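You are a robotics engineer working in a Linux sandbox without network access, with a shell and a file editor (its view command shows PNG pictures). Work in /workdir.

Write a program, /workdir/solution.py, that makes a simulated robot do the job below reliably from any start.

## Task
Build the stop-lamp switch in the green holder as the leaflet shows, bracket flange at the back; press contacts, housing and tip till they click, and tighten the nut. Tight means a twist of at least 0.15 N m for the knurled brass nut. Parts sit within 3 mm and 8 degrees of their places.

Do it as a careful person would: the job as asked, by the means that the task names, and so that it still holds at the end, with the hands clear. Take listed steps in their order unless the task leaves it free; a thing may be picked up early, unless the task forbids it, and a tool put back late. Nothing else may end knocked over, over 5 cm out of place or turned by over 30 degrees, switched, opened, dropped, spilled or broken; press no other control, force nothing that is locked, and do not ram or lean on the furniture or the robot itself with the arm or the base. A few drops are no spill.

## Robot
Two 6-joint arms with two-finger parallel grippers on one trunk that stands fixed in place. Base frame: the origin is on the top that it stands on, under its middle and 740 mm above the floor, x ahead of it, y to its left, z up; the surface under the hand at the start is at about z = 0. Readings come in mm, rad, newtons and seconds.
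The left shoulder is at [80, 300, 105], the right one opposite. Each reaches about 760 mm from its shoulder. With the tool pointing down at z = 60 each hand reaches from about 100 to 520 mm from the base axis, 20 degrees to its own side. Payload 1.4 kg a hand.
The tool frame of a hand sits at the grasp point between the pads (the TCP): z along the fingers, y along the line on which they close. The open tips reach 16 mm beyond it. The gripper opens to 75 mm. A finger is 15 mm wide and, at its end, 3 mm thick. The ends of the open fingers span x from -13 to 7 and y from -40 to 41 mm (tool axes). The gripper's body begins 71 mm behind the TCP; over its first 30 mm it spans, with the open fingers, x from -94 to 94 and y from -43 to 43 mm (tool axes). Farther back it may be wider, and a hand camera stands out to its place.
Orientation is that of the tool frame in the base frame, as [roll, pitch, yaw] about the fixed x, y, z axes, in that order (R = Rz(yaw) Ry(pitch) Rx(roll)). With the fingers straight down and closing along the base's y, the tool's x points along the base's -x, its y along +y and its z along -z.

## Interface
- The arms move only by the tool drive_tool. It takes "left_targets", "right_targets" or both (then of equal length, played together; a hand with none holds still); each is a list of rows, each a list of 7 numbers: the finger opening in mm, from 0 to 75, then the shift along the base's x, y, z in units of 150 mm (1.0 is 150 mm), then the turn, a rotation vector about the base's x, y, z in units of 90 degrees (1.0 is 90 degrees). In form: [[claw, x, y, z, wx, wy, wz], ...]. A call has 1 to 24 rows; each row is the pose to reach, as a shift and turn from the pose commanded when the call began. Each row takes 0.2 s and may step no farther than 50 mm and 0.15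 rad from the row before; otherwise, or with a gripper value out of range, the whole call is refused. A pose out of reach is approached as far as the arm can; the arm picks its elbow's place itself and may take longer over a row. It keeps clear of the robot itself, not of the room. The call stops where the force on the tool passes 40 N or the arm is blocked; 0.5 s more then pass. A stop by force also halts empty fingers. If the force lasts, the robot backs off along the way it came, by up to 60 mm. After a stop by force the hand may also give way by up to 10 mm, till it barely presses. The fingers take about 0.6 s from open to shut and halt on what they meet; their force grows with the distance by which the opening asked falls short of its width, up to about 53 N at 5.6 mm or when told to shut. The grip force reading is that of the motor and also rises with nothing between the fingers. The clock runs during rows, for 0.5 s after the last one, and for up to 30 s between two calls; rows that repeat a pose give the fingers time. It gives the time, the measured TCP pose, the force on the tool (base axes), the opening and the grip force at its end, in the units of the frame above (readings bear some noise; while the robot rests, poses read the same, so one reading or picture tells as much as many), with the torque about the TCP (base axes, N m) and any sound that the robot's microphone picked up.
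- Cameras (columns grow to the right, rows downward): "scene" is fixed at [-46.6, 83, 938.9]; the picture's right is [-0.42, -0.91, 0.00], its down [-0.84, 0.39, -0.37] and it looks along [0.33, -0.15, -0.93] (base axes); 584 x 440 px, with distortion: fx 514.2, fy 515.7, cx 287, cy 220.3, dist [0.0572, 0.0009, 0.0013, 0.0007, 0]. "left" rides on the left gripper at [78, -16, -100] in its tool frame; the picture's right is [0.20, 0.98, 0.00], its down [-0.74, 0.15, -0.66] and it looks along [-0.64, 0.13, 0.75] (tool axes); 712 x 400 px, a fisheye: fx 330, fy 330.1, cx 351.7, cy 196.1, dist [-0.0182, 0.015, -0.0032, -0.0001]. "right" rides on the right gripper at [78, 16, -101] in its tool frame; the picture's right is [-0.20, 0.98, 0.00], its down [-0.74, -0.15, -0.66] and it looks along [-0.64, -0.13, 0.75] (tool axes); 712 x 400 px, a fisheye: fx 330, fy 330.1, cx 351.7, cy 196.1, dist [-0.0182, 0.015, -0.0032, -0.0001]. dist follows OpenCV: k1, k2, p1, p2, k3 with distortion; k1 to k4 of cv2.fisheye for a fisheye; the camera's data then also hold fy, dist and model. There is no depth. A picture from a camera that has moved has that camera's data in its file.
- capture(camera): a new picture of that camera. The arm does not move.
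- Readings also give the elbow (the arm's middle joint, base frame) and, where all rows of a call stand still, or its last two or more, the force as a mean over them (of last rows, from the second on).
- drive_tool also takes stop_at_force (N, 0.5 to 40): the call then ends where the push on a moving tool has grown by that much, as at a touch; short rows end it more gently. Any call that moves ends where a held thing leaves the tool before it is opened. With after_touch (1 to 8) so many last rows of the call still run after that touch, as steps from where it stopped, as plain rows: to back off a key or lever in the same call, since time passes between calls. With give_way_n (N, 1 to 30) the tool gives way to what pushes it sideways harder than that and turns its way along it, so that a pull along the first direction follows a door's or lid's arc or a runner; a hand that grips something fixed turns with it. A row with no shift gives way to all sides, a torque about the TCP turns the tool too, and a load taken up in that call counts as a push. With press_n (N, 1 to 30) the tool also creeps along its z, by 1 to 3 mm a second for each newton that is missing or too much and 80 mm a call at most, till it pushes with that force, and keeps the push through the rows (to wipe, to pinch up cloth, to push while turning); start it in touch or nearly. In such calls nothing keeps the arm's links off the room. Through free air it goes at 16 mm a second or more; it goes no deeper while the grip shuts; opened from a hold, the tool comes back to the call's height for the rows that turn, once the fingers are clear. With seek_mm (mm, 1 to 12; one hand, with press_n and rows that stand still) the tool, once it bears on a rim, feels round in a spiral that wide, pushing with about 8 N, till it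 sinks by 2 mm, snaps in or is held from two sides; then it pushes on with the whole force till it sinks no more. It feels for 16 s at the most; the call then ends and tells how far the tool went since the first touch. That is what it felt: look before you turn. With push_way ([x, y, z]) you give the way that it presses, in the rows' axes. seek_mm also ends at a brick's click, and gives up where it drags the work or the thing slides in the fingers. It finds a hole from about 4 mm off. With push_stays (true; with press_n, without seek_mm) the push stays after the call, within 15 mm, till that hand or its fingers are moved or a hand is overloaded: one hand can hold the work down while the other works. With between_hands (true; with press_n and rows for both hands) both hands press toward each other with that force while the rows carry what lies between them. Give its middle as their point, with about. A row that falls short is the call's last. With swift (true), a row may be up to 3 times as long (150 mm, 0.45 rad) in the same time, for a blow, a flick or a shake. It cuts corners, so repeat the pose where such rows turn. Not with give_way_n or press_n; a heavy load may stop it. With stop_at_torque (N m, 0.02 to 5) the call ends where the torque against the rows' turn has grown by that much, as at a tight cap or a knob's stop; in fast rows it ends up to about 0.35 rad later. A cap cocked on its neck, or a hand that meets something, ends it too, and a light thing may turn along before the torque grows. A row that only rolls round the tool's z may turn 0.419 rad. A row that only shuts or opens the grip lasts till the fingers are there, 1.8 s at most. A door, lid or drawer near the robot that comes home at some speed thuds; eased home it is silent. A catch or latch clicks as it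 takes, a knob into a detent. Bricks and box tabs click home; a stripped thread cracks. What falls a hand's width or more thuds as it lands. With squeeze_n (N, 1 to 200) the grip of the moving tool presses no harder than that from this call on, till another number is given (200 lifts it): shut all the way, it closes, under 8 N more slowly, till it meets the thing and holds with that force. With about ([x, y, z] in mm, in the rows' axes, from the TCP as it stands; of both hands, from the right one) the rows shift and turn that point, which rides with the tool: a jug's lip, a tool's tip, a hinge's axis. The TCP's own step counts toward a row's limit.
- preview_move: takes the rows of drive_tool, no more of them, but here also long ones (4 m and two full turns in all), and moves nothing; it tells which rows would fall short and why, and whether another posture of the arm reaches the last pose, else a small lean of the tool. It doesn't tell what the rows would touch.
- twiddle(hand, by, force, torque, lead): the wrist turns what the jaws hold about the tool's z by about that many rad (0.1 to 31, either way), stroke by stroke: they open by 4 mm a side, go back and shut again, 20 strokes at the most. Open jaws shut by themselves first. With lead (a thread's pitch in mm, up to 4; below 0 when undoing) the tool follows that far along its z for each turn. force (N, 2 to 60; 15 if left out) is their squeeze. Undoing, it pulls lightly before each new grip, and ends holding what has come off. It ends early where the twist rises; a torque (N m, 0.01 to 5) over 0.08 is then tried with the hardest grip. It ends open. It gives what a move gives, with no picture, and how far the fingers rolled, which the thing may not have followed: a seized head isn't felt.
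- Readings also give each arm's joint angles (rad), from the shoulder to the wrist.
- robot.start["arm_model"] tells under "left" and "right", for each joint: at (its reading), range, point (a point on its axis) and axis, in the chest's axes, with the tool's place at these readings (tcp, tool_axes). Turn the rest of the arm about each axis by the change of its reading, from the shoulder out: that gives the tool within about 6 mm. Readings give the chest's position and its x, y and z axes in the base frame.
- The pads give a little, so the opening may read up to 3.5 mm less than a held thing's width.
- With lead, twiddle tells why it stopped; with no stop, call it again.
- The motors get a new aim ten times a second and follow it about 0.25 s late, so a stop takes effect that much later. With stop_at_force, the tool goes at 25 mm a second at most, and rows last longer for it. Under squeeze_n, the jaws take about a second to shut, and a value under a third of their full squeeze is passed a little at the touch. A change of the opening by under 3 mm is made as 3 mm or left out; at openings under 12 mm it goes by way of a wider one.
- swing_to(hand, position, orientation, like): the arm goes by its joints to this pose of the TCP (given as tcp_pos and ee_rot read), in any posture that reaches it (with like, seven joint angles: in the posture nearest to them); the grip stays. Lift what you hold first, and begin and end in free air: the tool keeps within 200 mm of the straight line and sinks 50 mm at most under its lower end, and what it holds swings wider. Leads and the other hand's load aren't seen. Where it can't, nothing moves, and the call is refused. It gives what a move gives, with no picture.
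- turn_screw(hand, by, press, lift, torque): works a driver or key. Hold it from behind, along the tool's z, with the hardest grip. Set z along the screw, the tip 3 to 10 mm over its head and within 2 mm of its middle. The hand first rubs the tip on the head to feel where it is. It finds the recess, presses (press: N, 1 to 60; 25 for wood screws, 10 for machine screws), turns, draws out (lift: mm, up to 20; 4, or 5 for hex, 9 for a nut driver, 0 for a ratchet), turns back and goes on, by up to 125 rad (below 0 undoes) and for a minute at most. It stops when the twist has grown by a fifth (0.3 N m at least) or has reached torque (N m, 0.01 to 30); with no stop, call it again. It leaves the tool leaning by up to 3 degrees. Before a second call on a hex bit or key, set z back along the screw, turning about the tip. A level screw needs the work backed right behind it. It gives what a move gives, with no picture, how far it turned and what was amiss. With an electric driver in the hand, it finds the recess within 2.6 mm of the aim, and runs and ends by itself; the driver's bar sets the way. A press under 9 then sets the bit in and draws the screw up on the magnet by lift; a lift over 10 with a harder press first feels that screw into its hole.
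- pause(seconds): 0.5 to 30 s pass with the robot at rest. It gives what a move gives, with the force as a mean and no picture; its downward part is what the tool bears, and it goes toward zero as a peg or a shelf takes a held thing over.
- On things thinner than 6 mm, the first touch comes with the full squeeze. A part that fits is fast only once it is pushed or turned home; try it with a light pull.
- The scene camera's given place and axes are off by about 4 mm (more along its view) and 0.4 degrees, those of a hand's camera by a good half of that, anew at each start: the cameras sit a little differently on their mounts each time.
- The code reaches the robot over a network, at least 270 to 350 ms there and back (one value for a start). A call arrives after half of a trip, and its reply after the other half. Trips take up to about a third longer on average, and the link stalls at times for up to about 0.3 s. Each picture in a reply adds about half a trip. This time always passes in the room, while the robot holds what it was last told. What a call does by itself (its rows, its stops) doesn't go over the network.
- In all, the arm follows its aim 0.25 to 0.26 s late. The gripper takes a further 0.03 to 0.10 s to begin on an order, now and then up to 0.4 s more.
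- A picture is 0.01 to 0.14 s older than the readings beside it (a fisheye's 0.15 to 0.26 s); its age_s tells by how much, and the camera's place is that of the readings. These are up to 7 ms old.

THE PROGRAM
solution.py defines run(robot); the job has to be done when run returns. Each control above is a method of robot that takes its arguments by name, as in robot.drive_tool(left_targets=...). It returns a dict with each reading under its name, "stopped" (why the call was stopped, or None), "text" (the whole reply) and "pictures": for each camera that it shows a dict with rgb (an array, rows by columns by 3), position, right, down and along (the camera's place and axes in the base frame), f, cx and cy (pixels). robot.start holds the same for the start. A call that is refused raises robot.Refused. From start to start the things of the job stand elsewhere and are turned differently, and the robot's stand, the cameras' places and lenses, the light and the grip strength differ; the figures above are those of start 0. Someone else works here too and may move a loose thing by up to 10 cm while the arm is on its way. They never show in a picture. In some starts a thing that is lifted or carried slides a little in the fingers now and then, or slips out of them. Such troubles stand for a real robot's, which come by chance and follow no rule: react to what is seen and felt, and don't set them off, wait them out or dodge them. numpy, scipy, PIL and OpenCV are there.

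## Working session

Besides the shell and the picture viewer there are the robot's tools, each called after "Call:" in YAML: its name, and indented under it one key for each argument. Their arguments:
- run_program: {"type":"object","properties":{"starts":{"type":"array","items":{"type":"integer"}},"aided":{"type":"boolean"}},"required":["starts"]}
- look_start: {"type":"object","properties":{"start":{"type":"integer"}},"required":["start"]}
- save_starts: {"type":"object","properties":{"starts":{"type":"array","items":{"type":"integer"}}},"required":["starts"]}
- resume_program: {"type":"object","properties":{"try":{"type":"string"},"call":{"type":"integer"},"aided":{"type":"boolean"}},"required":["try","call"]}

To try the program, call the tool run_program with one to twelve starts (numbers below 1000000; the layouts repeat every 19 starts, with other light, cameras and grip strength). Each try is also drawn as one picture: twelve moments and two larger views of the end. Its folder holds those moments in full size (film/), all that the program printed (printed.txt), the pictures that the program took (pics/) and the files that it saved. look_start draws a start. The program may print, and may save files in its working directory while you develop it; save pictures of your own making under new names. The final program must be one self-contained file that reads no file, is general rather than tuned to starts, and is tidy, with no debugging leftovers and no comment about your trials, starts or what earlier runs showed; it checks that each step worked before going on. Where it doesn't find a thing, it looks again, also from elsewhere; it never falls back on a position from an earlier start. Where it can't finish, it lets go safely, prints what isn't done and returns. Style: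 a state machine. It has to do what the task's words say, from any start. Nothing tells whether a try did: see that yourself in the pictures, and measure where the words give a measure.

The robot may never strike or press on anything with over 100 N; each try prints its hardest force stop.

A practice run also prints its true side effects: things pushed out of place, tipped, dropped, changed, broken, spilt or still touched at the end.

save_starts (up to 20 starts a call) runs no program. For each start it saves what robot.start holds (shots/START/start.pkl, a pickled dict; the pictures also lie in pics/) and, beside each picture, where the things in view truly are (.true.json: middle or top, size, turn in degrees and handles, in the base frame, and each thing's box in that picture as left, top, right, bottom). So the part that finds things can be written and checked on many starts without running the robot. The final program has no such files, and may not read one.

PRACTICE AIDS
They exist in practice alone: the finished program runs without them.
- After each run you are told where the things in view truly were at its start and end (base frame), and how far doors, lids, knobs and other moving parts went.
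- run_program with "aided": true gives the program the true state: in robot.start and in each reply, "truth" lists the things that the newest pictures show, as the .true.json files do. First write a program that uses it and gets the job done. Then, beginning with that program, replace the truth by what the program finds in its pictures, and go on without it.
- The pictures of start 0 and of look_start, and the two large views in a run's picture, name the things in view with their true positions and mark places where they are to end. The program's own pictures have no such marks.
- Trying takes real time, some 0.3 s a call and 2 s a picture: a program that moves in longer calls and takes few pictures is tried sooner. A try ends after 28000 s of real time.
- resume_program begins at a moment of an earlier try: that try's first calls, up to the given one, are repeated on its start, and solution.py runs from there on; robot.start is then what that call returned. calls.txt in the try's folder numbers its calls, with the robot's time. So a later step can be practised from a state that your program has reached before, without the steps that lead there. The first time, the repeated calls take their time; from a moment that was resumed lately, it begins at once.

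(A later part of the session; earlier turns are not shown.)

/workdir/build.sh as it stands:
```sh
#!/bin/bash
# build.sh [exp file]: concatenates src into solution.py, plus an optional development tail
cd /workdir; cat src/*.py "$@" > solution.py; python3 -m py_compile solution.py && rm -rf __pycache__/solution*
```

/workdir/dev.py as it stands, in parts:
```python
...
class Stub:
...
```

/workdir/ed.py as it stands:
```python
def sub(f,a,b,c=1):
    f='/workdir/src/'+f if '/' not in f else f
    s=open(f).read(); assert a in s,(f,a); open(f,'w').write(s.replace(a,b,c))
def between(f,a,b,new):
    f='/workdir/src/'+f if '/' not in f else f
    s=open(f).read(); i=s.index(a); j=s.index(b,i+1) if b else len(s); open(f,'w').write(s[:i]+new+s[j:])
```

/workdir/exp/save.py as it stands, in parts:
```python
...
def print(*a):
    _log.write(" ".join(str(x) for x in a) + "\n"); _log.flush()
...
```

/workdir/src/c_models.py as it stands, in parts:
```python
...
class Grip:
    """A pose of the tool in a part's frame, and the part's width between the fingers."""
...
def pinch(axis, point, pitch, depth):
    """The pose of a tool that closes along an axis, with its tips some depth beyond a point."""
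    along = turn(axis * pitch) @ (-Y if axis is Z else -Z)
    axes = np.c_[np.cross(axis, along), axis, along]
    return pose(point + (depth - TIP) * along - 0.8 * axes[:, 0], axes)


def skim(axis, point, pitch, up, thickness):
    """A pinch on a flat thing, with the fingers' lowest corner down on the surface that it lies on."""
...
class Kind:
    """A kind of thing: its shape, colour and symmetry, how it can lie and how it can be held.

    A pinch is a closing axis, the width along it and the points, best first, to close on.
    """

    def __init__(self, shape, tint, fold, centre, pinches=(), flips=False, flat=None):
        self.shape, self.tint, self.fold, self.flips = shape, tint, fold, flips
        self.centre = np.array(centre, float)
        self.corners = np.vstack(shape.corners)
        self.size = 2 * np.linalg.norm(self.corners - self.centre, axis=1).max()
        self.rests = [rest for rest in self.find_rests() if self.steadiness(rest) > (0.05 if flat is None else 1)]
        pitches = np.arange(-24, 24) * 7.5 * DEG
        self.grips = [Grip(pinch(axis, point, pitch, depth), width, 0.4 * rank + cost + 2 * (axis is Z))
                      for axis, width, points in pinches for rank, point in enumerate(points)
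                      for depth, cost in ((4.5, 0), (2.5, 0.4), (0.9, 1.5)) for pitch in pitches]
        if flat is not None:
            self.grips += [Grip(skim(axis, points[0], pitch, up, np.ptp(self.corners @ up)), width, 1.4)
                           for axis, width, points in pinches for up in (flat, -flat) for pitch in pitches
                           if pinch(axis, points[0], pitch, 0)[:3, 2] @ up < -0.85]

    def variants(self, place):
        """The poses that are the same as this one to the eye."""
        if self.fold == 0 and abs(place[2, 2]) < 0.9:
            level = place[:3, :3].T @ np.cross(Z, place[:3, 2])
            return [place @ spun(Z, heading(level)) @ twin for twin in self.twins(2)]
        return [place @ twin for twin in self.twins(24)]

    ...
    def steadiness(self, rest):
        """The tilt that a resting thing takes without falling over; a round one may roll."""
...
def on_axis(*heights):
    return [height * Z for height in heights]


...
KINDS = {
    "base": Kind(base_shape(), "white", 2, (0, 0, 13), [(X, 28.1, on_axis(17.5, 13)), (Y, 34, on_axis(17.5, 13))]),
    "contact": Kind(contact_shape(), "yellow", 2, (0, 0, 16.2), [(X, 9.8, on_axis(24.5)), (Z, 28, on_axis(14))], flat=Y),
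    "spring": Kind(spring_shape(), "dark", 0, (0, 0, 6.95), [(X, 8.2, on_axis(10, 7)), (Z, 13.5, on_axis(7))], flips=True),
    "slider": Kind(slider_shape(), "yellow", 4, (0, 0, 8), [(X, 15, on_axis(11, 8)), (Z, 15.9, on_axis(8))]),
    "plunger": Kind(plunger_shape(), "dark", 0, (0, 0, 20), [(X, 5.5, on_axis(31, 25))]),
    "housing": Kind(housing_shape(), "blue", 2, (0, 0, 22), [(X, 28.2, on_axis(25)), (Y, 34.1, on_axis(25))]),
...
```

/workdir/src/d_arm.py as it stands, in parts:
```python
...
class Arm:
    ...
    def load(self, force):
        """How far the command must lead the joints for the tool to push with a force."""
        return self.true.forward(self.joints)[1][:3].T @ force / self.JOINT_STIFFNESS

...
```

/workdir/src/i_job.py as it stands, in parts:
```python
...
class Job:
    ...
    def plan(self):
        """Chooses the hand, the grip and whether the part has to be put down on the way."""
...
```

```bash
cd /workdir && cat > t4.py <<'EOF'
from dev import *
for k,K in KINDS.items():
    if K.grips: print(k,len(K.grips),[(round(float(K.steadiness(r)),2), np.round(r[2,:3],2).tolist()) for r in K.rests])
for ck in sorted(glob.glob('runs/021_start2[045]/ck/*_plan.pkl')):
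    job=load(ck,Stub())['job']; job.bench.ruled_out=[]; t=time.time()
    print(ck[5:],end=' ')
    try: job.plan()
    except Trouble as e: print('FAIL')
    if time.time()-t>2: print('   %.1fs'%(time.time()-t))
EOF
python3 t4.py 2>&1 | cut -c1-330
```

```text
base 576 [(0.54, [0.0, 0.0, 1.0]), (0.5, [0.86, 0.0, 0.51]), (0.27, [0.0, 0.95, 0.32]), (0.06, [0.0, 1.0, 0.0]), (0.07, [1.0, 0.0, 0.0]), (0.45, [-0.68, 0.0, -0.73]), (0.37, [-0.0, 0.59, -0.81]), (0.1, [0.0, 0.0, -1.0])]
contact 324 [(9.74, [0.0, 1.0, 0.0])]
spring 432 [(0.6, [0.0, 0.0, 1.0]), (0.86, [-0.98, 0.2, 0.0])]
slider 432 [(0.94, [0.0, 0.0, 1.0]), (1.0, [0.0, 1.0, 0.0]), (0.95, [0.0, 0.0, -1.0])]
plunger 288 [(0.11, [0.0, 0.0, 1.0]), (0.67, [-0.55, 0.83, -0.08]), (0.08, [0.0, 0.0, -1.0])]
housing 288 [(0.64, [0.0, 0.0, 1.0]), (0.76, [0.0, 1.0, 0.0]), (0.91, [-1.0, 0.0, 0.0]), (0.16, [0.0, 0.0, -1.0])]
bracket 1440 [(1.36, [0.56, 0.0, 0.83]), (0.42, [0.0, 1.0, 0.0]), (0.56, [-1.0, 0.0, 0.0]), (0.42, [0.0, -1.0, 0.0]), (1.8, [0.0, 0.0, -1.0])]
washer 162 [(11.67, [0.0, 0.0, 1.0])]
nut 432 [(2.66, [0.0, 0.0, 1.0]), (0.39, [-0.56, 0.83, 0.0])]
tip 432 [(1.08, [0.0, 0.0, 1.0]), (0.61, [-0.98, 0.2, 0.0]), (0.07, [-0.15, 0.73, -0.67]), (0.98, [0.0, 0.0, -1.0])]
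021_start20/ck/0068_base_plan.pkl way 0.2 418 2 {right <44.9 37.0 0.1 t0 y159> c0.0 lean0 cl159 w28 o37 d0.0 tip[ 0.  -0.8 13. ]} {right <0.0 0.0 11.0 t0 y180> c0.2 lean0 cl-180 w28 o33 d0.0 tip[ 0.  -0.8 13. ]}
021_start20/ck/0108_rightcontact_plan.pkl way 0.3 108 2 {right <-54.9 138.7 5.9 t0 y-180> c0.3 lean0 cl-179 w10 o19 d0.0 tip[ 0.  -0.8 20. ]} {right <0.3 -8.9 15.1 t0 y-179> c0.0 lean0 cl-179 w10 o15 d0.0 tip[ 0.  -0.8 20. ]}
021_start20/ck/0154_leftcontact_plan.pkl way 0.4 114 2 {right <-54.9 173.8 5.9 t0 y179> c0.1 lean7 cl179 w10 o19 d0.0 tip[ 0.  -1.4 20.1]} {right <0.0 9.1 15.1 t0 y-179> c0.3 lean8 cl-179 w10 o15 d0.0 tip[ 0.  -1.4 20.1]}
021_start20/ck/0196_spring_plan.pkl way 3.4 5190 161 {right <39.5 123.5 -0.2 t1 y-135> c0.7 lean14 cl-135 w8 o17 d0.0 tip[ 0.  -1.4  7.8]} {right <0.5 0.0 29.0 t0 y-180> c2.7 lean15 cl-180 w8 o13 d3.0 tip[ 0.  -1.4  7.8]}
   5.3s
021_start20/ck/0225_spring_plan.pkl way 3.5 5207 163 {right <40.2 123.5 -0.2 t1 y-165> c0.8 lean15 cl-165 w8 o17 d0.0 tip[ 0.  -1.4  7.8]} {right <0.5 0.0 29.0 t0 y-180> c2.7 lean15 cl-180 w8 o13 d3.0 tip[ 0.  -1.4  7.8]}
   5.2s
021_start20/ck/0266_slider_plan.pkl way 3.7 384 15 {right <91.6 240.2 0.2 t1 y140> c1.5 lean31 cl140 w15 o24 d0.0 tip[ 0.  -2.9  7.5]} {right <0.6 -0.1 37.8 t0 y180> c2.2 lean30 cl-180 w15 o20 d0.0 tip[ 0.  -2.9  7.5]}
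021_start20/ck/0317_plunger_plan.pkl way 0.0 3198 2 {right <-8.9 43.6 8.1 t0 y30> c0.0 lean0 cl30 w6 o14 d0.0 tip[ 0.  -0.8 26.5]} {right <0.9 0.4 47.4 t0 y15> c0.0 lean0 cl15 w6 o10 d0.0 tip[ 0.  -0.8 26.5]}
021_start20/ck/0365_housing_plan.pkl way 0.4 273 2 {right <-70.7 -8.4 0.3 t0 y125> c0.1 lean7 cl125 w28 o37 d0.0 tip[ 0.  -1.4 20.6]} {right <0.5 -0.2 24.7 t0 y180> c0.3 lean8 cl-180 w28 o33 d0.0 tip[ 0.  -1.4 20.6]}
021_start20/ck/0446_bracket_plan.pkl way 4.8 556 36 {right <-205.5 -39.7 7.7 t34 y130> c4.2 lean34 cl-140 w26 o35 d0.0 tip[19.8  0.   0.1]} {right <0.1 0.2 59.9 t0 y3> c0.6 lean0 cl93 w26 o31 d1.5 tip[19.8  0.   0.1]}
021_start20/ck/0451_bracket_plan.pkl way 5.2 547 28 {right <-212.2 -36.6 7.2 t38 y130> c4.6 lean38 cl-140 w26 o35 d0.0 tip[19.8  0.   0.1]} {right <0.1 0.2 59.9 t0 y3> c0.6 lean0 cl93 w26 o31 d1.5 tip[19.8  0.   0.1]}
021_start20/ck/0526_washer_plan.pkl way 3.6 2968 513 {right <-47.7 -147.5 4.8 t0 y120> c3.2 lean0 cl120 w24 o33 d0.0 tip[ 0.  -0.3  0.1]} {right <-0.4 0.5 62.2 t0 y16> c0.4 lean0 cl16 w24 o29 d2.0 tip[ 0.  -0.3  0.1]}
   10.7s
021_start20/ck/0581_nut_plan.pkl way 0.1 3685 2 {right <8.2 -96.2 -0.1 t0 y105> c0.1 lean0 cl105 w24 o33 d0.0 tip[ 0.  -0.8  1.5]} {right <-0.4 0.7 69.4 t0 y16> c0.0 lean0 cl17 w24 o29 d0.0 tip[ 0.  -0.8  1.5]}
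021_start20/ck/0767_tip_plan.pkl way 0.0 2608 2 {right <-1.2 -243.9 0.0 t0 y30> c0.0 lean0 cl30 w13 o22 d0.0 tip[ 0.  -0.8  3. ]} {right <0.5 0.2 80.5 t0 y16> c0.0 lean0 cl17 w13 o18 d0.0 tip[ 0.  -0.8  3. ]}
021_start24/ck/0068_base_plan.pkl way 0.2 433 2 {right <19.3 -59.4 0.2 t1 y59> c0.0 lean1 cl149 w34 o43 d0.0 tip[ 0.8  0.  13. ]} {right <0.0 0.0 11.0 t0 y0> c0.2 lean0 cl90 w34 o39 d0.0 tip[ 0.8  0.  13. ]}
021_start24/ck/0102_rightcontact_plan.pkl way 0.0 117 2 {right <-54.9 139.2 5.9 t0 y180> c0.0 lean0 cl-180 w10 o19 d0.0 tip[ 0.  -0.8 20. ]} {right <0.2 -8.8 15.2 t0 y180> c0.0 lean0 cl-180 w10 o15 d0.0 tip[ 0.  -0.8 20. ]}
021_start24/ck/0217_leftcontact_plan.pkl way 0.4 132 2 {right <-54.8 173.8 6.0 t0 y171> c0.1 lean8 cl172 w10 o19 d0.0 tip[ 0.  -1.4 20.1]} {right <0.3 9.2 15.1 t0 y180> c0.3 lean8 cl180 w10 o15 d0.0 tip[ 0.  -1.4 20.1]}
021_start24/ck/0221_leftcontact_plan.pkl way 0.4 132 2 {right <-54.5 180.1 6.0 t0 y174> c0.1 lean8 cl175 w10 o19 d0.0 tip[ 0.  -1.4 20.1]} {right <0.3 9.2 15.1 t0 y180> c0.3 lean8 cl180 w10 o15 d0.0 tip[ 0.  -1.4 20.1]}
021_start24/ck/0264_spring_plan.pkl way 2.9 5700 122 {right <7.6 96.6 -0.3 t0 y-120> c0.5 lean7 cl-120 w8 o17 d0.0 tip[ 0.  -1.1  7.6]} {right <0.4 0.2 29.1 t0 y180> c2.4 lean8 cl180 w8 o13 d4.5 tip[ 0.  -1.1  7.6]}
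   3.4s
021_start24/ck/0310_slider_plan.pkl way 0.1 405 2 {right <-9.6 -231.4 0.1 t1 y24> c0.0 lean1 cl24 w15 o24 d0.0 tip[ 0.  -0.8  6.5]} {right <0.2 0.1 38.1 t0 y89> c0.1 lean0 cl89 w15 o20 d0.3 tip[ 0.  -0.8  6.5]}
021_start24/ck/0338_slider_plan.pkl way 0.0 424 3 {right <5.8 -212.7 0.3 t0 y122> c0.0 lean0 cl122 w15 o24 d0.0 tip[ 0.  -0.8  6.5]} {right <0.2 0.2 38.1 t0 y179> c0.0 lean0 cl179 w15 o20 d0.0 tip[ 0.  -0.8  6.5]}
021_start24/ck/0398_plunger_plan.pkl way 0.0 2925 2 {right <13.0 -148.7 -0.0 t0 y90> c0.0 lean0 cl90 w6 o14 d0.0 tip[ 0.  -0.8 26.5]} {right <0.9 -0.4 47.6 t0 y14> c0.0 lean0 cl14 w6 o10 d0.0 tip[ 0.  -0.8 26.5]}
021_start24/ck/0434_housing_plan.pkl way 0.0 273 2 {right <-125.4 82.7 0.1 t0 y102> c0.0 lean0 cl102 w28 o37 d0.0 tip[ 0.  -0.8 20.5]} {right <0.3 0.0 24.7 t0 y179> c0.0 lean0 cl179 w28 o33 d0.0 tip[ 0.  -0.8 20.5]}
021_start24/ck/0531_bracket_plan.pkl way 9.3 28859 50 {right <-80.1 -45.1 8.2 t34 y-69> c0.0 lean4 cl22 w26 o35 d0.0 tip[18.7  0.  -6.8]} {right <-177.6 4.2 7.8 t34 y20> c5.0 lean4 cl110 w26 o31 d0.0 tip[18.7  0.  -6.8]} {right <-177.6 4.2 7.8 t34 y20> c3.4 lean26 cl110 w26 o35 d0.0 tip[19.7  0.   0. ]} {right <-0.2 -0.7 60.2 t0
   2.9s
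021_start24/ck/0543_bracket_plan.pkl way 9.3 28858 50 {right <-80.3 -45.3 8.1 t34 y-69> c0.0 lean4 cl22 w26 o35 d0.0 tip[18.2  0.  -6.6]} {right <-177.6 4.2 7.8 t34 y20> c5.0 lean4 cl110 w26 o31 d0.0 tip[18.2  0.  -6.6]} {right <-177.6 4.2 7.8 t34 y20> c3.4 lean26 cl110 w26 o35 d0.0 tip[19.7  0.   0. ]} {right <-0.2 -0.7 60.2 t0
   2.7s
021_start24/ck/0555_bracket_plan.pkl way 9.3 28859 50 {right <-80.4 -45.3 8.1 t34 y-69> c0.0 lean4 cl22 w26 o35 d0.0 tip[18.2  0.  -6.6]} {right <-177.6 4.2 7.8 t34 y20> c5.0 lean4 cl110 w26 o31 d0.0 tip[18.2  0.  -6.6]} {right <-177.6 4.2 7.8 t34 y20> c3.4 lean26 cl110 w26 o35 d0.0 tip[19.7  0.   0. ]} {right <-0.2 -0.7 60.2 t0
   2.6s
021_start24/ck/0567_bracket_plan.pkl way 9.3 28859 50 {right <-80.4 -45.3 8.1 t34 y-69> c0.0 lean3 cl22 w26 o35 d0.0 tip[18.2  0.  -6.6]} {right <-177.6 4.2 7.8 t34 y20> c5.0 lean4 cl110 w26 o31 d0.0 tip[18.2  0.  -6.6]} {right <-177.6 4.2 7.8 t34 y20> c3.4 lean26 cl110 w26 o35 d0.0 tip[19.7  0.   0. ]} {right <-0.2 -0.7 60.2 t0
   3.0s
021_start24/ck/0579_bracket_plan.pkl way 9.3 28859 50 {right <-80.3 -45.4 8.1 t34 y-69> c0.0 lean4 cl22 w26 o35 d0.0 tip[18.2  0.  -6.6]} {right <-177.6 4.2 7.8 t34 y20> c5.0 lean4 cl110 w26 o31 d0.0 tip[18.2  0.  -6.6]} {right <-177.6 4.2 7.8 t34 y20> c3.4 lean26 cl110 w26 o35 d0.0 tip[19.7  0.   0. ]} {right <-0.2 -0.7 60.2 t0
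   2.6s
021_start24/ck/0591_bracket_plan.pkl way 9.3 28856 50 {right <-80.3 -45.3 8.1 t34 y-69> c0.0 lean4 cl22 w26 o35 d0.0 tip[18.2  0.  -6.6]} {right <-177.6 4.2 7.8 t34 y20> c5.0 lean4 cl110 w26 o31 d0.0 tip[18.2  0.  -6.6]} {right <-177.6 4.2 7.8 t34 y20> c3.4 lean26 cl110 w26 o35 d0.0 tip[19.7  0.   0. ]} {right <-0.2 -0.7 60.2 t0
   2.6s
021_start24/ck/0603_bracket_plan.pkl way 9.3 28859 50 {right <-80.3 -45.3 8.1 t34 y-69> c0.0 lean4 cl22 w26 o35 d0.0 tip[18.2  0.  -6.6]} {right <-177.6 4.2 7.8 t34 y20> c5.0 lean4 cl110 w26 o31 d0.0 tip[18.2  0.  -6.6]} {right <-177.6 4.2 7.8 t34 y20> c3.4 lean26 cl110 w26 o35 d0.0 tip[19.7  0.   0. ]} {right <-0.2 -0.7 60.2 t0
   2.7s
021_start24/ck/0615_bracket_plan.pkl way 9.3 28858 50 {right <-80.3 -45.3 8.1 t34 y-69> c0.0 lean4 cl22 w26 o35 d0.0 tip[18.2  0.  -6.6]} {right <-177.6 4.2 7.8 t34 y20> c5.0 lean4 cl110 w26 o31 d0.0 tip[18.2  0.  -6.6]} {right <-177.6 4.2 7.8 t34 y20> c3.4 lean26 cl110 w26 o35 d0.0 tip[19.7  0.   0. ]} {right <-0.2 -0.7 60.2 t0
   2.7s
021_start24/ck/0627_bracket_plan.pkl way 9.3 28859 50 {right <-80.3 -45.3 8.1 t34 y-69> c0.0 lean4 cl21 w26 o35 d0.0 tip[18.2  0.  -6.6]} {right <-177.6 4.2 7.8 t34 y20> c5.0 lean4 cl110 w26 o31 d0.0 tip[18.2  0.  -6.6]} {right <-177.6 4.2 7.8 t34 y20> c3.4 lean26 cl110 w26 o35 d0.0 tip[19.7  0.   0. ]} {right <-0.2 -0.7 60.2 t0
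   2.8s
021_start24/ck/0639_bracket_plan.pkl way 9.3 28859 50 {right <-80.4 -45.3 8.1 t34 y-69> c0.0 lean4 cl21 w26 o35 d0.0 tip[18.2  0.  -6.6]} {right <-177.6 4.2 7.8 t34 y20> c5.0 lean4 cl110 w26 o31 d0.0 tip[18.2  0.  -6.6]} {right <-177.6 4.2 7.8 t34 y20> c3.4 lean26 cl110 w26 o35 d0.0 tip[19.7  0.   0. ]} {right <-0.2 -0.7 60.2 t0
   2.7s
021_start24/ck/0651_bracket_plan.pkl way 9.3 28859 50 {right <-80.3 -45.4 8.1 t34 y-69> c0.0 lean4 cl22 w26 o35 d0.0 tip[18.2  0.  -6.6]} {right <-177.6 4.2 7.8 t34 y20> c5.0 lean4 cl110 w26 o31 d0.0 tip[18.2  0.  -6.6]} {right <-177.6 4.2 7.8 t34 y20> c3.4 lean26 cl110 w26 o35 d0.0 tip[19.7  0.   0. ]} {right <-0.2 -0.7 60.2 t0
   2.6s
021_start24/ck/0663_bracket_plan.pkl way 9.3 28859 50 {right <-80.4 -45.3 8.1 t34 y-69> c0.0 lean3 cl22 w26 o35 d0.0 tip[18.2  0.  -6.6]} {right <-177.6 4.2 7.8 t34 y20> c5.0 lean4 cl110 w26 o31 d0.0 tip[18.2  0.  -6.6]} {right <-177.6 4.2 7.8 t34 y20> c3.4 lean26 cl110 w26 o35 d0.0 tip[19.7  0.   0. ]} {right <-0.2 -0.7 60.2 t0
   2.6s
021_start25/ck/0068_base_plan.pkl way 1.3 463 7 {right <76.8 198.2 0.0 t0 y67> c0.8 lean15 cl158 w34 o43 d0.0 tip[ 1.4  0.  15.3]} {right <0.0 0.0 11.0 t0 y-0> c0.6 lean15 cl91 w34 o39 d0.0 tip[ 1.4  0.  15.3]}
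021_start25/ck/0111_rightcontact_plan.pkl way 0.0 111 2 {right <-54.9 138.2 5.9 t0 y-180> c0.0 lean0 cl-179 w10 o19 d0.0 tip[ 0.  -0.8 20. ]} {right <-0.3 -8.6 15.1 t0 y180> c0.0 lean0 cl-180 w10 o15 d0.0 tip[ 0.  -0.8 20. ]}
021_start25/ck/0153_leftcontact_plan.pkl way 0.3 114 2 {right <-54.5 176.0 6.0 t0 y-179> c0.3 lean0 cl-179 w10 o19 d0.0 tip[ 0.  -0.8 20. ]} {right <-0.3 9.3 15.1 t0 y-180> c0.0 lean0 cl-179 w10 o15 d0.0 tip[ 0.  -0.8 20. ]}
021_start25/ck/0223_spring_plan.pkl way 3.5 5128 64 {right <11.3 250.3 -0.2 t1 y134> c0.4 lean16 cl135 w8 o17 d0.0 tip[ 0.  -1.9  5.9]} {right <-0.3 -0.4 29.1 t0 y180> c3.1 lean15 cl-179 w8 o13 d4.5 tip[ 0.  -1.9  5.9]}
   2.1s
021_start25/ck/0245_spring_plan.pkl way 2.8 6189 96 {right <-135.2 68.2 -0.2 t0 y59> c0.4 lean0 cl60 w8 o17 d0.0 tip[ 0.  -0.8  7.5]} {right <-0.3 -0.4 29.1 t0 y180> c2.4 lean0 cl-179 w8 o13 d4.5 tip[ 0.  -0.8  7.5]}
   3.2s
021_start25/ck/0276_slider_plan.pkl way 4.2 563 63 {right <-191.0 104.1 -0.0 t0 y68> c2.3 lean23 cl69 w15 o24 d0.0 tip[0.  1.  6.5]} {right <-0.3 -0.3 38.4 t0 y-180> c1.9 lean23 cl-179 w15 o20 d0.0 tip[0.  1.  6.5]}
021_start25/ck/0314_slider_plan.pkl way 0.0 590 3 {right <-159.2 68.4 -0.0 t0 y179> c0.0 lean0 cl180 w15 o24 d0.0 tip[ 0.  -0.8  6.5]} {right <-0.3 -0.3 38.4 t0 y90> c0.0 lean0 cl91 w15 o20 d0.0 tip[ 0.  -0.8  6.5]}
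021_start25/ck/0399_plunger_plan.pkl way 0.0 3429 2 {right <-94.8 -38.4 0.1 t0 y164> c0.0 lean0 cl165 w6 o14 d0.0 tip[ 0.  -0.8 26.5]} {right <-0.8 -0.1 47.8 t0 y30> c0.0 lean0 cl31 w6 o10 d0.0 tip[ 0.  -0.8 26.5]}
021_start25/ck/0433_housing_plan.pkl way 0.1 232 2 {right <54.4 -179.3 0.3 t1 y146> c0.0 lean1 cl146 w28 o37 d0.0 tip[ 0.  -0.8 20.5]} {right <0.1 -0.4 24.9 t0 y-180> c0.1 lean0 cl-179 w28 o33 d0.0 tip[ 0.  -0.8 20.5]}
021_start25/ck/0509_bracket_plan.pkl way 9.8 28847 76 {right <-168.4 -47.7 7.9 t34 y109> c0.6 lean4 cl-160 w26 o35 d0.0 tip[18.7  0.  -6.8]} {right <-166.3 28.8 7.8 t34 y39> c5.0 lean4 cl130 w26 o31 d0.0 tip[18.7  0.  -6.8]} {right <-166.3 28.8 7.8 t34 y39> c2.3 lean26 cl130 w26 o35 d0.0 tip[19.5  0.  -1.6]} {right <-0.1 -0.4 60
   3.4s
021_start25/ck/0530_bracket_plan.pkl way 9.8 28856 75 {right <-169.7 -48.5 8.4 t34 y110> c0.6 lean4 cl-159 w26 o35 d0.0 tip[18.7  0.  -6.8]} {right <-166.3 28.8 7.8 t34 y39> c5.0 lean4 cl130 w26 o31 d0.0 tip[18.7  0.  -6.8]} {right <-166.3 28.8 7.8 t34 y39> c2.3 lean26 cl130 w26 o35 d0.0 tip[19.5  0.  -1.6]} {right <-0.1 -0.4 60
   3.3s
021_start25/ck/0542_bracket_plan.pkl way 9.9 28859 75 {right <-169.7 -48.5 8.4 t34 y110> c0.7 lean4 cl-160 w26 o35 d0.0 tip[18.7  0.  -6.8]} {right <-166.3 28.8 7.8 t34 y39> c5.0 lean4 cl130 w26 o31 d0.0 tip[18.7  0.  -6.8]} {right <-166.3 28.8 7.8 t34 y39> c2.3 lean26 cl130 w26 o35 d0.0 tip[19.5  0.  -1.6]} {right <-0.1 -0.4 60
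   3.5s
021_start25/ck/0554_bracket_plan.pkl way 9.8 28856 75 {right <-169.7 -48.5 8.4 t34 y110> c0.6 lean4 cl-159 w26 o35 d0.0 tip[18.7  0.  -6.8]} {right <-166.3 28.8 7.8 t34 y39> c5.0 lean4 cl130 w26 o31 d0.0 tip[18.7  0.  -6.8]} {right <-166.3 28.8 7.8 t34 y39> c2.3 lean26 cl130 w26 o35 d0.0 tip[19.5  0.  -1.6]} {right <-0.1 -0.4 60
   3.2s
021_start25/ck/0566_bracket_plan.pkl way 9.7 28856 75 {right <-169.7 -48.5 8.4 t34 y110> c0.6 lean4 cl-159 w26 o35 d0.0 tip[18.7  0.  -6.8]} {right <-166.3 28.8 7.8 t34 y39> c5.0 lean4 cl130 w26 o31 d0.0 tip[18.7  0.  -6.8]} {right <-166.3 28.8 7.8 t34 y39> c2.3 lean26 cl130 w26 o35 d0.0 tip[19.5  0.  -1.6]} {right <-0.1 -0.4 60
   3.3s
021_start25/ck/0578_bracket_plan.pkl way 9.9 28859 75 {right <-169.6 -48.5 8.5 t34 y110> c0.7 lean4 cl-160 w26 o35 d0.0 tip[18.7  0.  -6.8]} {right <-166.3 28.8 7.8 t34 y39> c5.0 lean4 cl130 w26 o31 d0.0 tip[18.7  0.  -6.8]} {right <-166.3 28.8 7.8 t34 y39> c2.3 lean26 cl130 w26 o35 d0.0 tip[19.5  0.  -1.6]} {right <-0.1 -0.4 60
   3.3s
021_start25/ck/0590_bracket_plan.pkl way 9.8 28856 75 {right <-169.6 -48.5 8.3 t34 y110> c0.7 lean4 cl-160 w26 o35 d0.0 tip[18.7  0.  -6.8]} {right <-166.3 28.8 7.8 t34 y39> c5.0 lean4 cl130 w26 o31 d0.0 tip[18.7  0.  -6.8]} {right <-166.3 28.8 7.8 t34 y39> c2.3 lean26 cl130 w26 o35 d0.0 tip[19.5  0.  -1.6]} {right <-0.1 -0.4 60
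   3.3s
021_start25/ck/0602_bracket_plan.pkl way 9.9 28859 75 {right <-169.6 -48.5 8.4 t34 y110> c0.7 lean4 cl-160 w26 o35 d0.0 tip[18.7  0.  -6.8]} {right <-166.3 28.8 7.8 t34 y39> c5.0 lean4 cl130 w26 o31 d0.0 tip[18.7  0.  -6.8]} {right <-166.3 28.8 7.8 t34 y39> c2.3 lean26 cl130 w26 o35 d0.0 tip[19.5  0.  -1.6]} {right <-0.1 -0.4 60
   3.3s
021_start25/ck/0614_bracket_plan.pkl way 9.8 28858 75 {right <-169.7 -48.5 8.4 t34 y110> c0.7 lean4 cl-159 w26 o35 d0.0 tip[18.7  0.  -6.8]} {right <-166.3 28.8 7.8 t34 y39> c5.0 lean4 cl130 w26 o31 d0.0 tip[18.7  0.  -6.8]} {right <-166.3 28.8 7.8 t34 y39> c2.3 lean26 cl130 w26 o35 d0.0 tip[19.5  0.  -1.6]} {right <-0.1 -0.4 60
   3.3s
021_start25/ck/0626_bracket_plan.pkl way 9.8 28859 75 {right <-169.7 -48.6 8.5 t34 y110> c0.6 lean4 cl-159 w26 o35 d0.0 tip[18.7  0.  -6.8]} {right <-166.3 28.8 7.8 t34 y39> c5.0 lean4 cl130 w26 o31 d0.0 tip[18.7  0.  -6.8]} {right <-166.3 28.8 7.8 t34 y39> c2.3 lean26 cl130 w26 o35 d0.0 tip[19.5  0.  -1.6]} {right <-0.1 -0.4 60
   3.6s
021_start25/ck/0638_bracket_plan.pkl way 9.8 28858 75 {right <-169.7 -48.5 8.3 t34 y110> c0.7 lean4 cl-159 w26 o35 d0.0 tip[18.7  0.  -6.8]} {right <-166.3 28.8 7.8 t34 y39> c5.0 lean4 cl130 w26 o31 d0.0 tip[18.7  0.  -6.8]} {right <-166.3 28.8 7.8 t34 y39> c2.3 lean26 cl130 w26 o35 d0.0 tip[19.5  0.  -1.6]} {right <-0.1 -0.4 60
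   3.3s
```

```bash
cd /workdir && cat > p.py <<'EOF'
from ed import *
f='src/c_models.py'
sub(f,'''    A pinch is a closing axis, the width along it and the points, best first, to close on.
    """''','''    A pinch is a closing axis, the width along it and the points, best first, to close on.
    A thin thing has a direction and its thickness in that direction.
    """''')
sub(f,"flips=False, flat=None):","flips=False, thin=None):")
sub(f,"self.steadiness(rest) > (0.05 if flat is None else 1)]","self.steadiness(rest) > (1 if shape.sheets else 0.09)]")
between(f,"        if flat is not None:","    def variants",'''        if thin is not None:
            across, thickness = thin
            self.grips += [Grip(skim(axis, point, pitch, up, thickness), width, 1.4 + 0.4 * rank)
                           for axis, width, points in pinches for rank, point in enumerate(points)
                           for up in (across, -across) for pitch in pitches
                           if pinch(axis, point, pitch, 0)[:3, 2] @ up < (-0.85 if thickness < 3 else -0.6)]

''')
sub(f,"flat=Y)","thin=(Y, 1))")
sub(f,"flat=Z)","thin=(Z, 2))")
sub(f,"[(X, 5.5, on_axis(31, 25))])","[(X, 5.5, on_axis(31, 25))], thin=(Y, 5.5))")
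EOF
cat ed.py; python3 p.py; sed -n '/if thin is not None/,/def variants/p' src/c_models.py; python3 -u mc.py plunger 8 1 -v | cut -c1-200
```

```text
def sub(f,a,b,c=1):
    f='/workdir/src/'+f if '/' not in f else f
    s=open(f).read(); assert a in s,(f,a); open(f,'w').write(s.replace(a,b,c))
def between(f,a,b,new):
    f='/workdir/src/'+f if '/' not in f else f
    s=open(f).read(); i=s.index(a); j=s.index(b,i+1) if b else len(s); open(f,'w').write(s[:i]+new+s[j:])
        if thin is not None:
            across, thickness = thin
            self.grips += [Grip(skim(axis, point, pitch, up, thickness), width, 1.4 + 0.4 * rank)
                           for axis, width, points in pinches for rank, point in enumerate(points)
                           for up in (across, -across) for pitch in pitches
                           if pinch(axis, point, pitch, 0)[:3, 2] @ up < (-0.85 if thickness < 3 else -0.6)]

    def variants(self, place):
021_start20 rest 0 <15.9 50.7 0.0 t0 y-58> gap1 ['r0>0!'] 0s
021_start24 rest 1 <67.3 14.5 6.0 t95 y-33> gap10 ['r3>3', 'r42>52!'] 2s
021_start25 rest 0 <-62.5 -13.5 0.0 t0 y-59> gap25 ['r0>0!'] 0s
021_start20 rest 1 <-39.4 33.4 6.0 t95 y-64> gap6 ['r3>3', 'r42>52!'] 3s
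021_start24 rest 0 <18.7 -142.9 0.0 t0 y-37> gap27 ['r0>0!'] 0s
021_start25 rest 1 <-73.0 -6.5 6.0 t95 y-154> gap39 ['r35>60!'] 1s
021_start20 rest 1 <-82.2 29.2 6.0 t95 y-32> gap8 ['r10>10', 'r42>52!'] 3s
021_start24 rest 1 <4.5 -99.0 6.0 t95 y134> gap26 ['r5>5', 'r42>52!'] 1s
plunger [0.11, 0.67] [((0, 1), 3), ((1, 1), 1), ((1, 2), 4)]
```

```bash
cd /workdir && cat exp/cfg.py; ./build.sh exp/devtail.py && cp -r src bak/src_06
```

```text
(no output)
```

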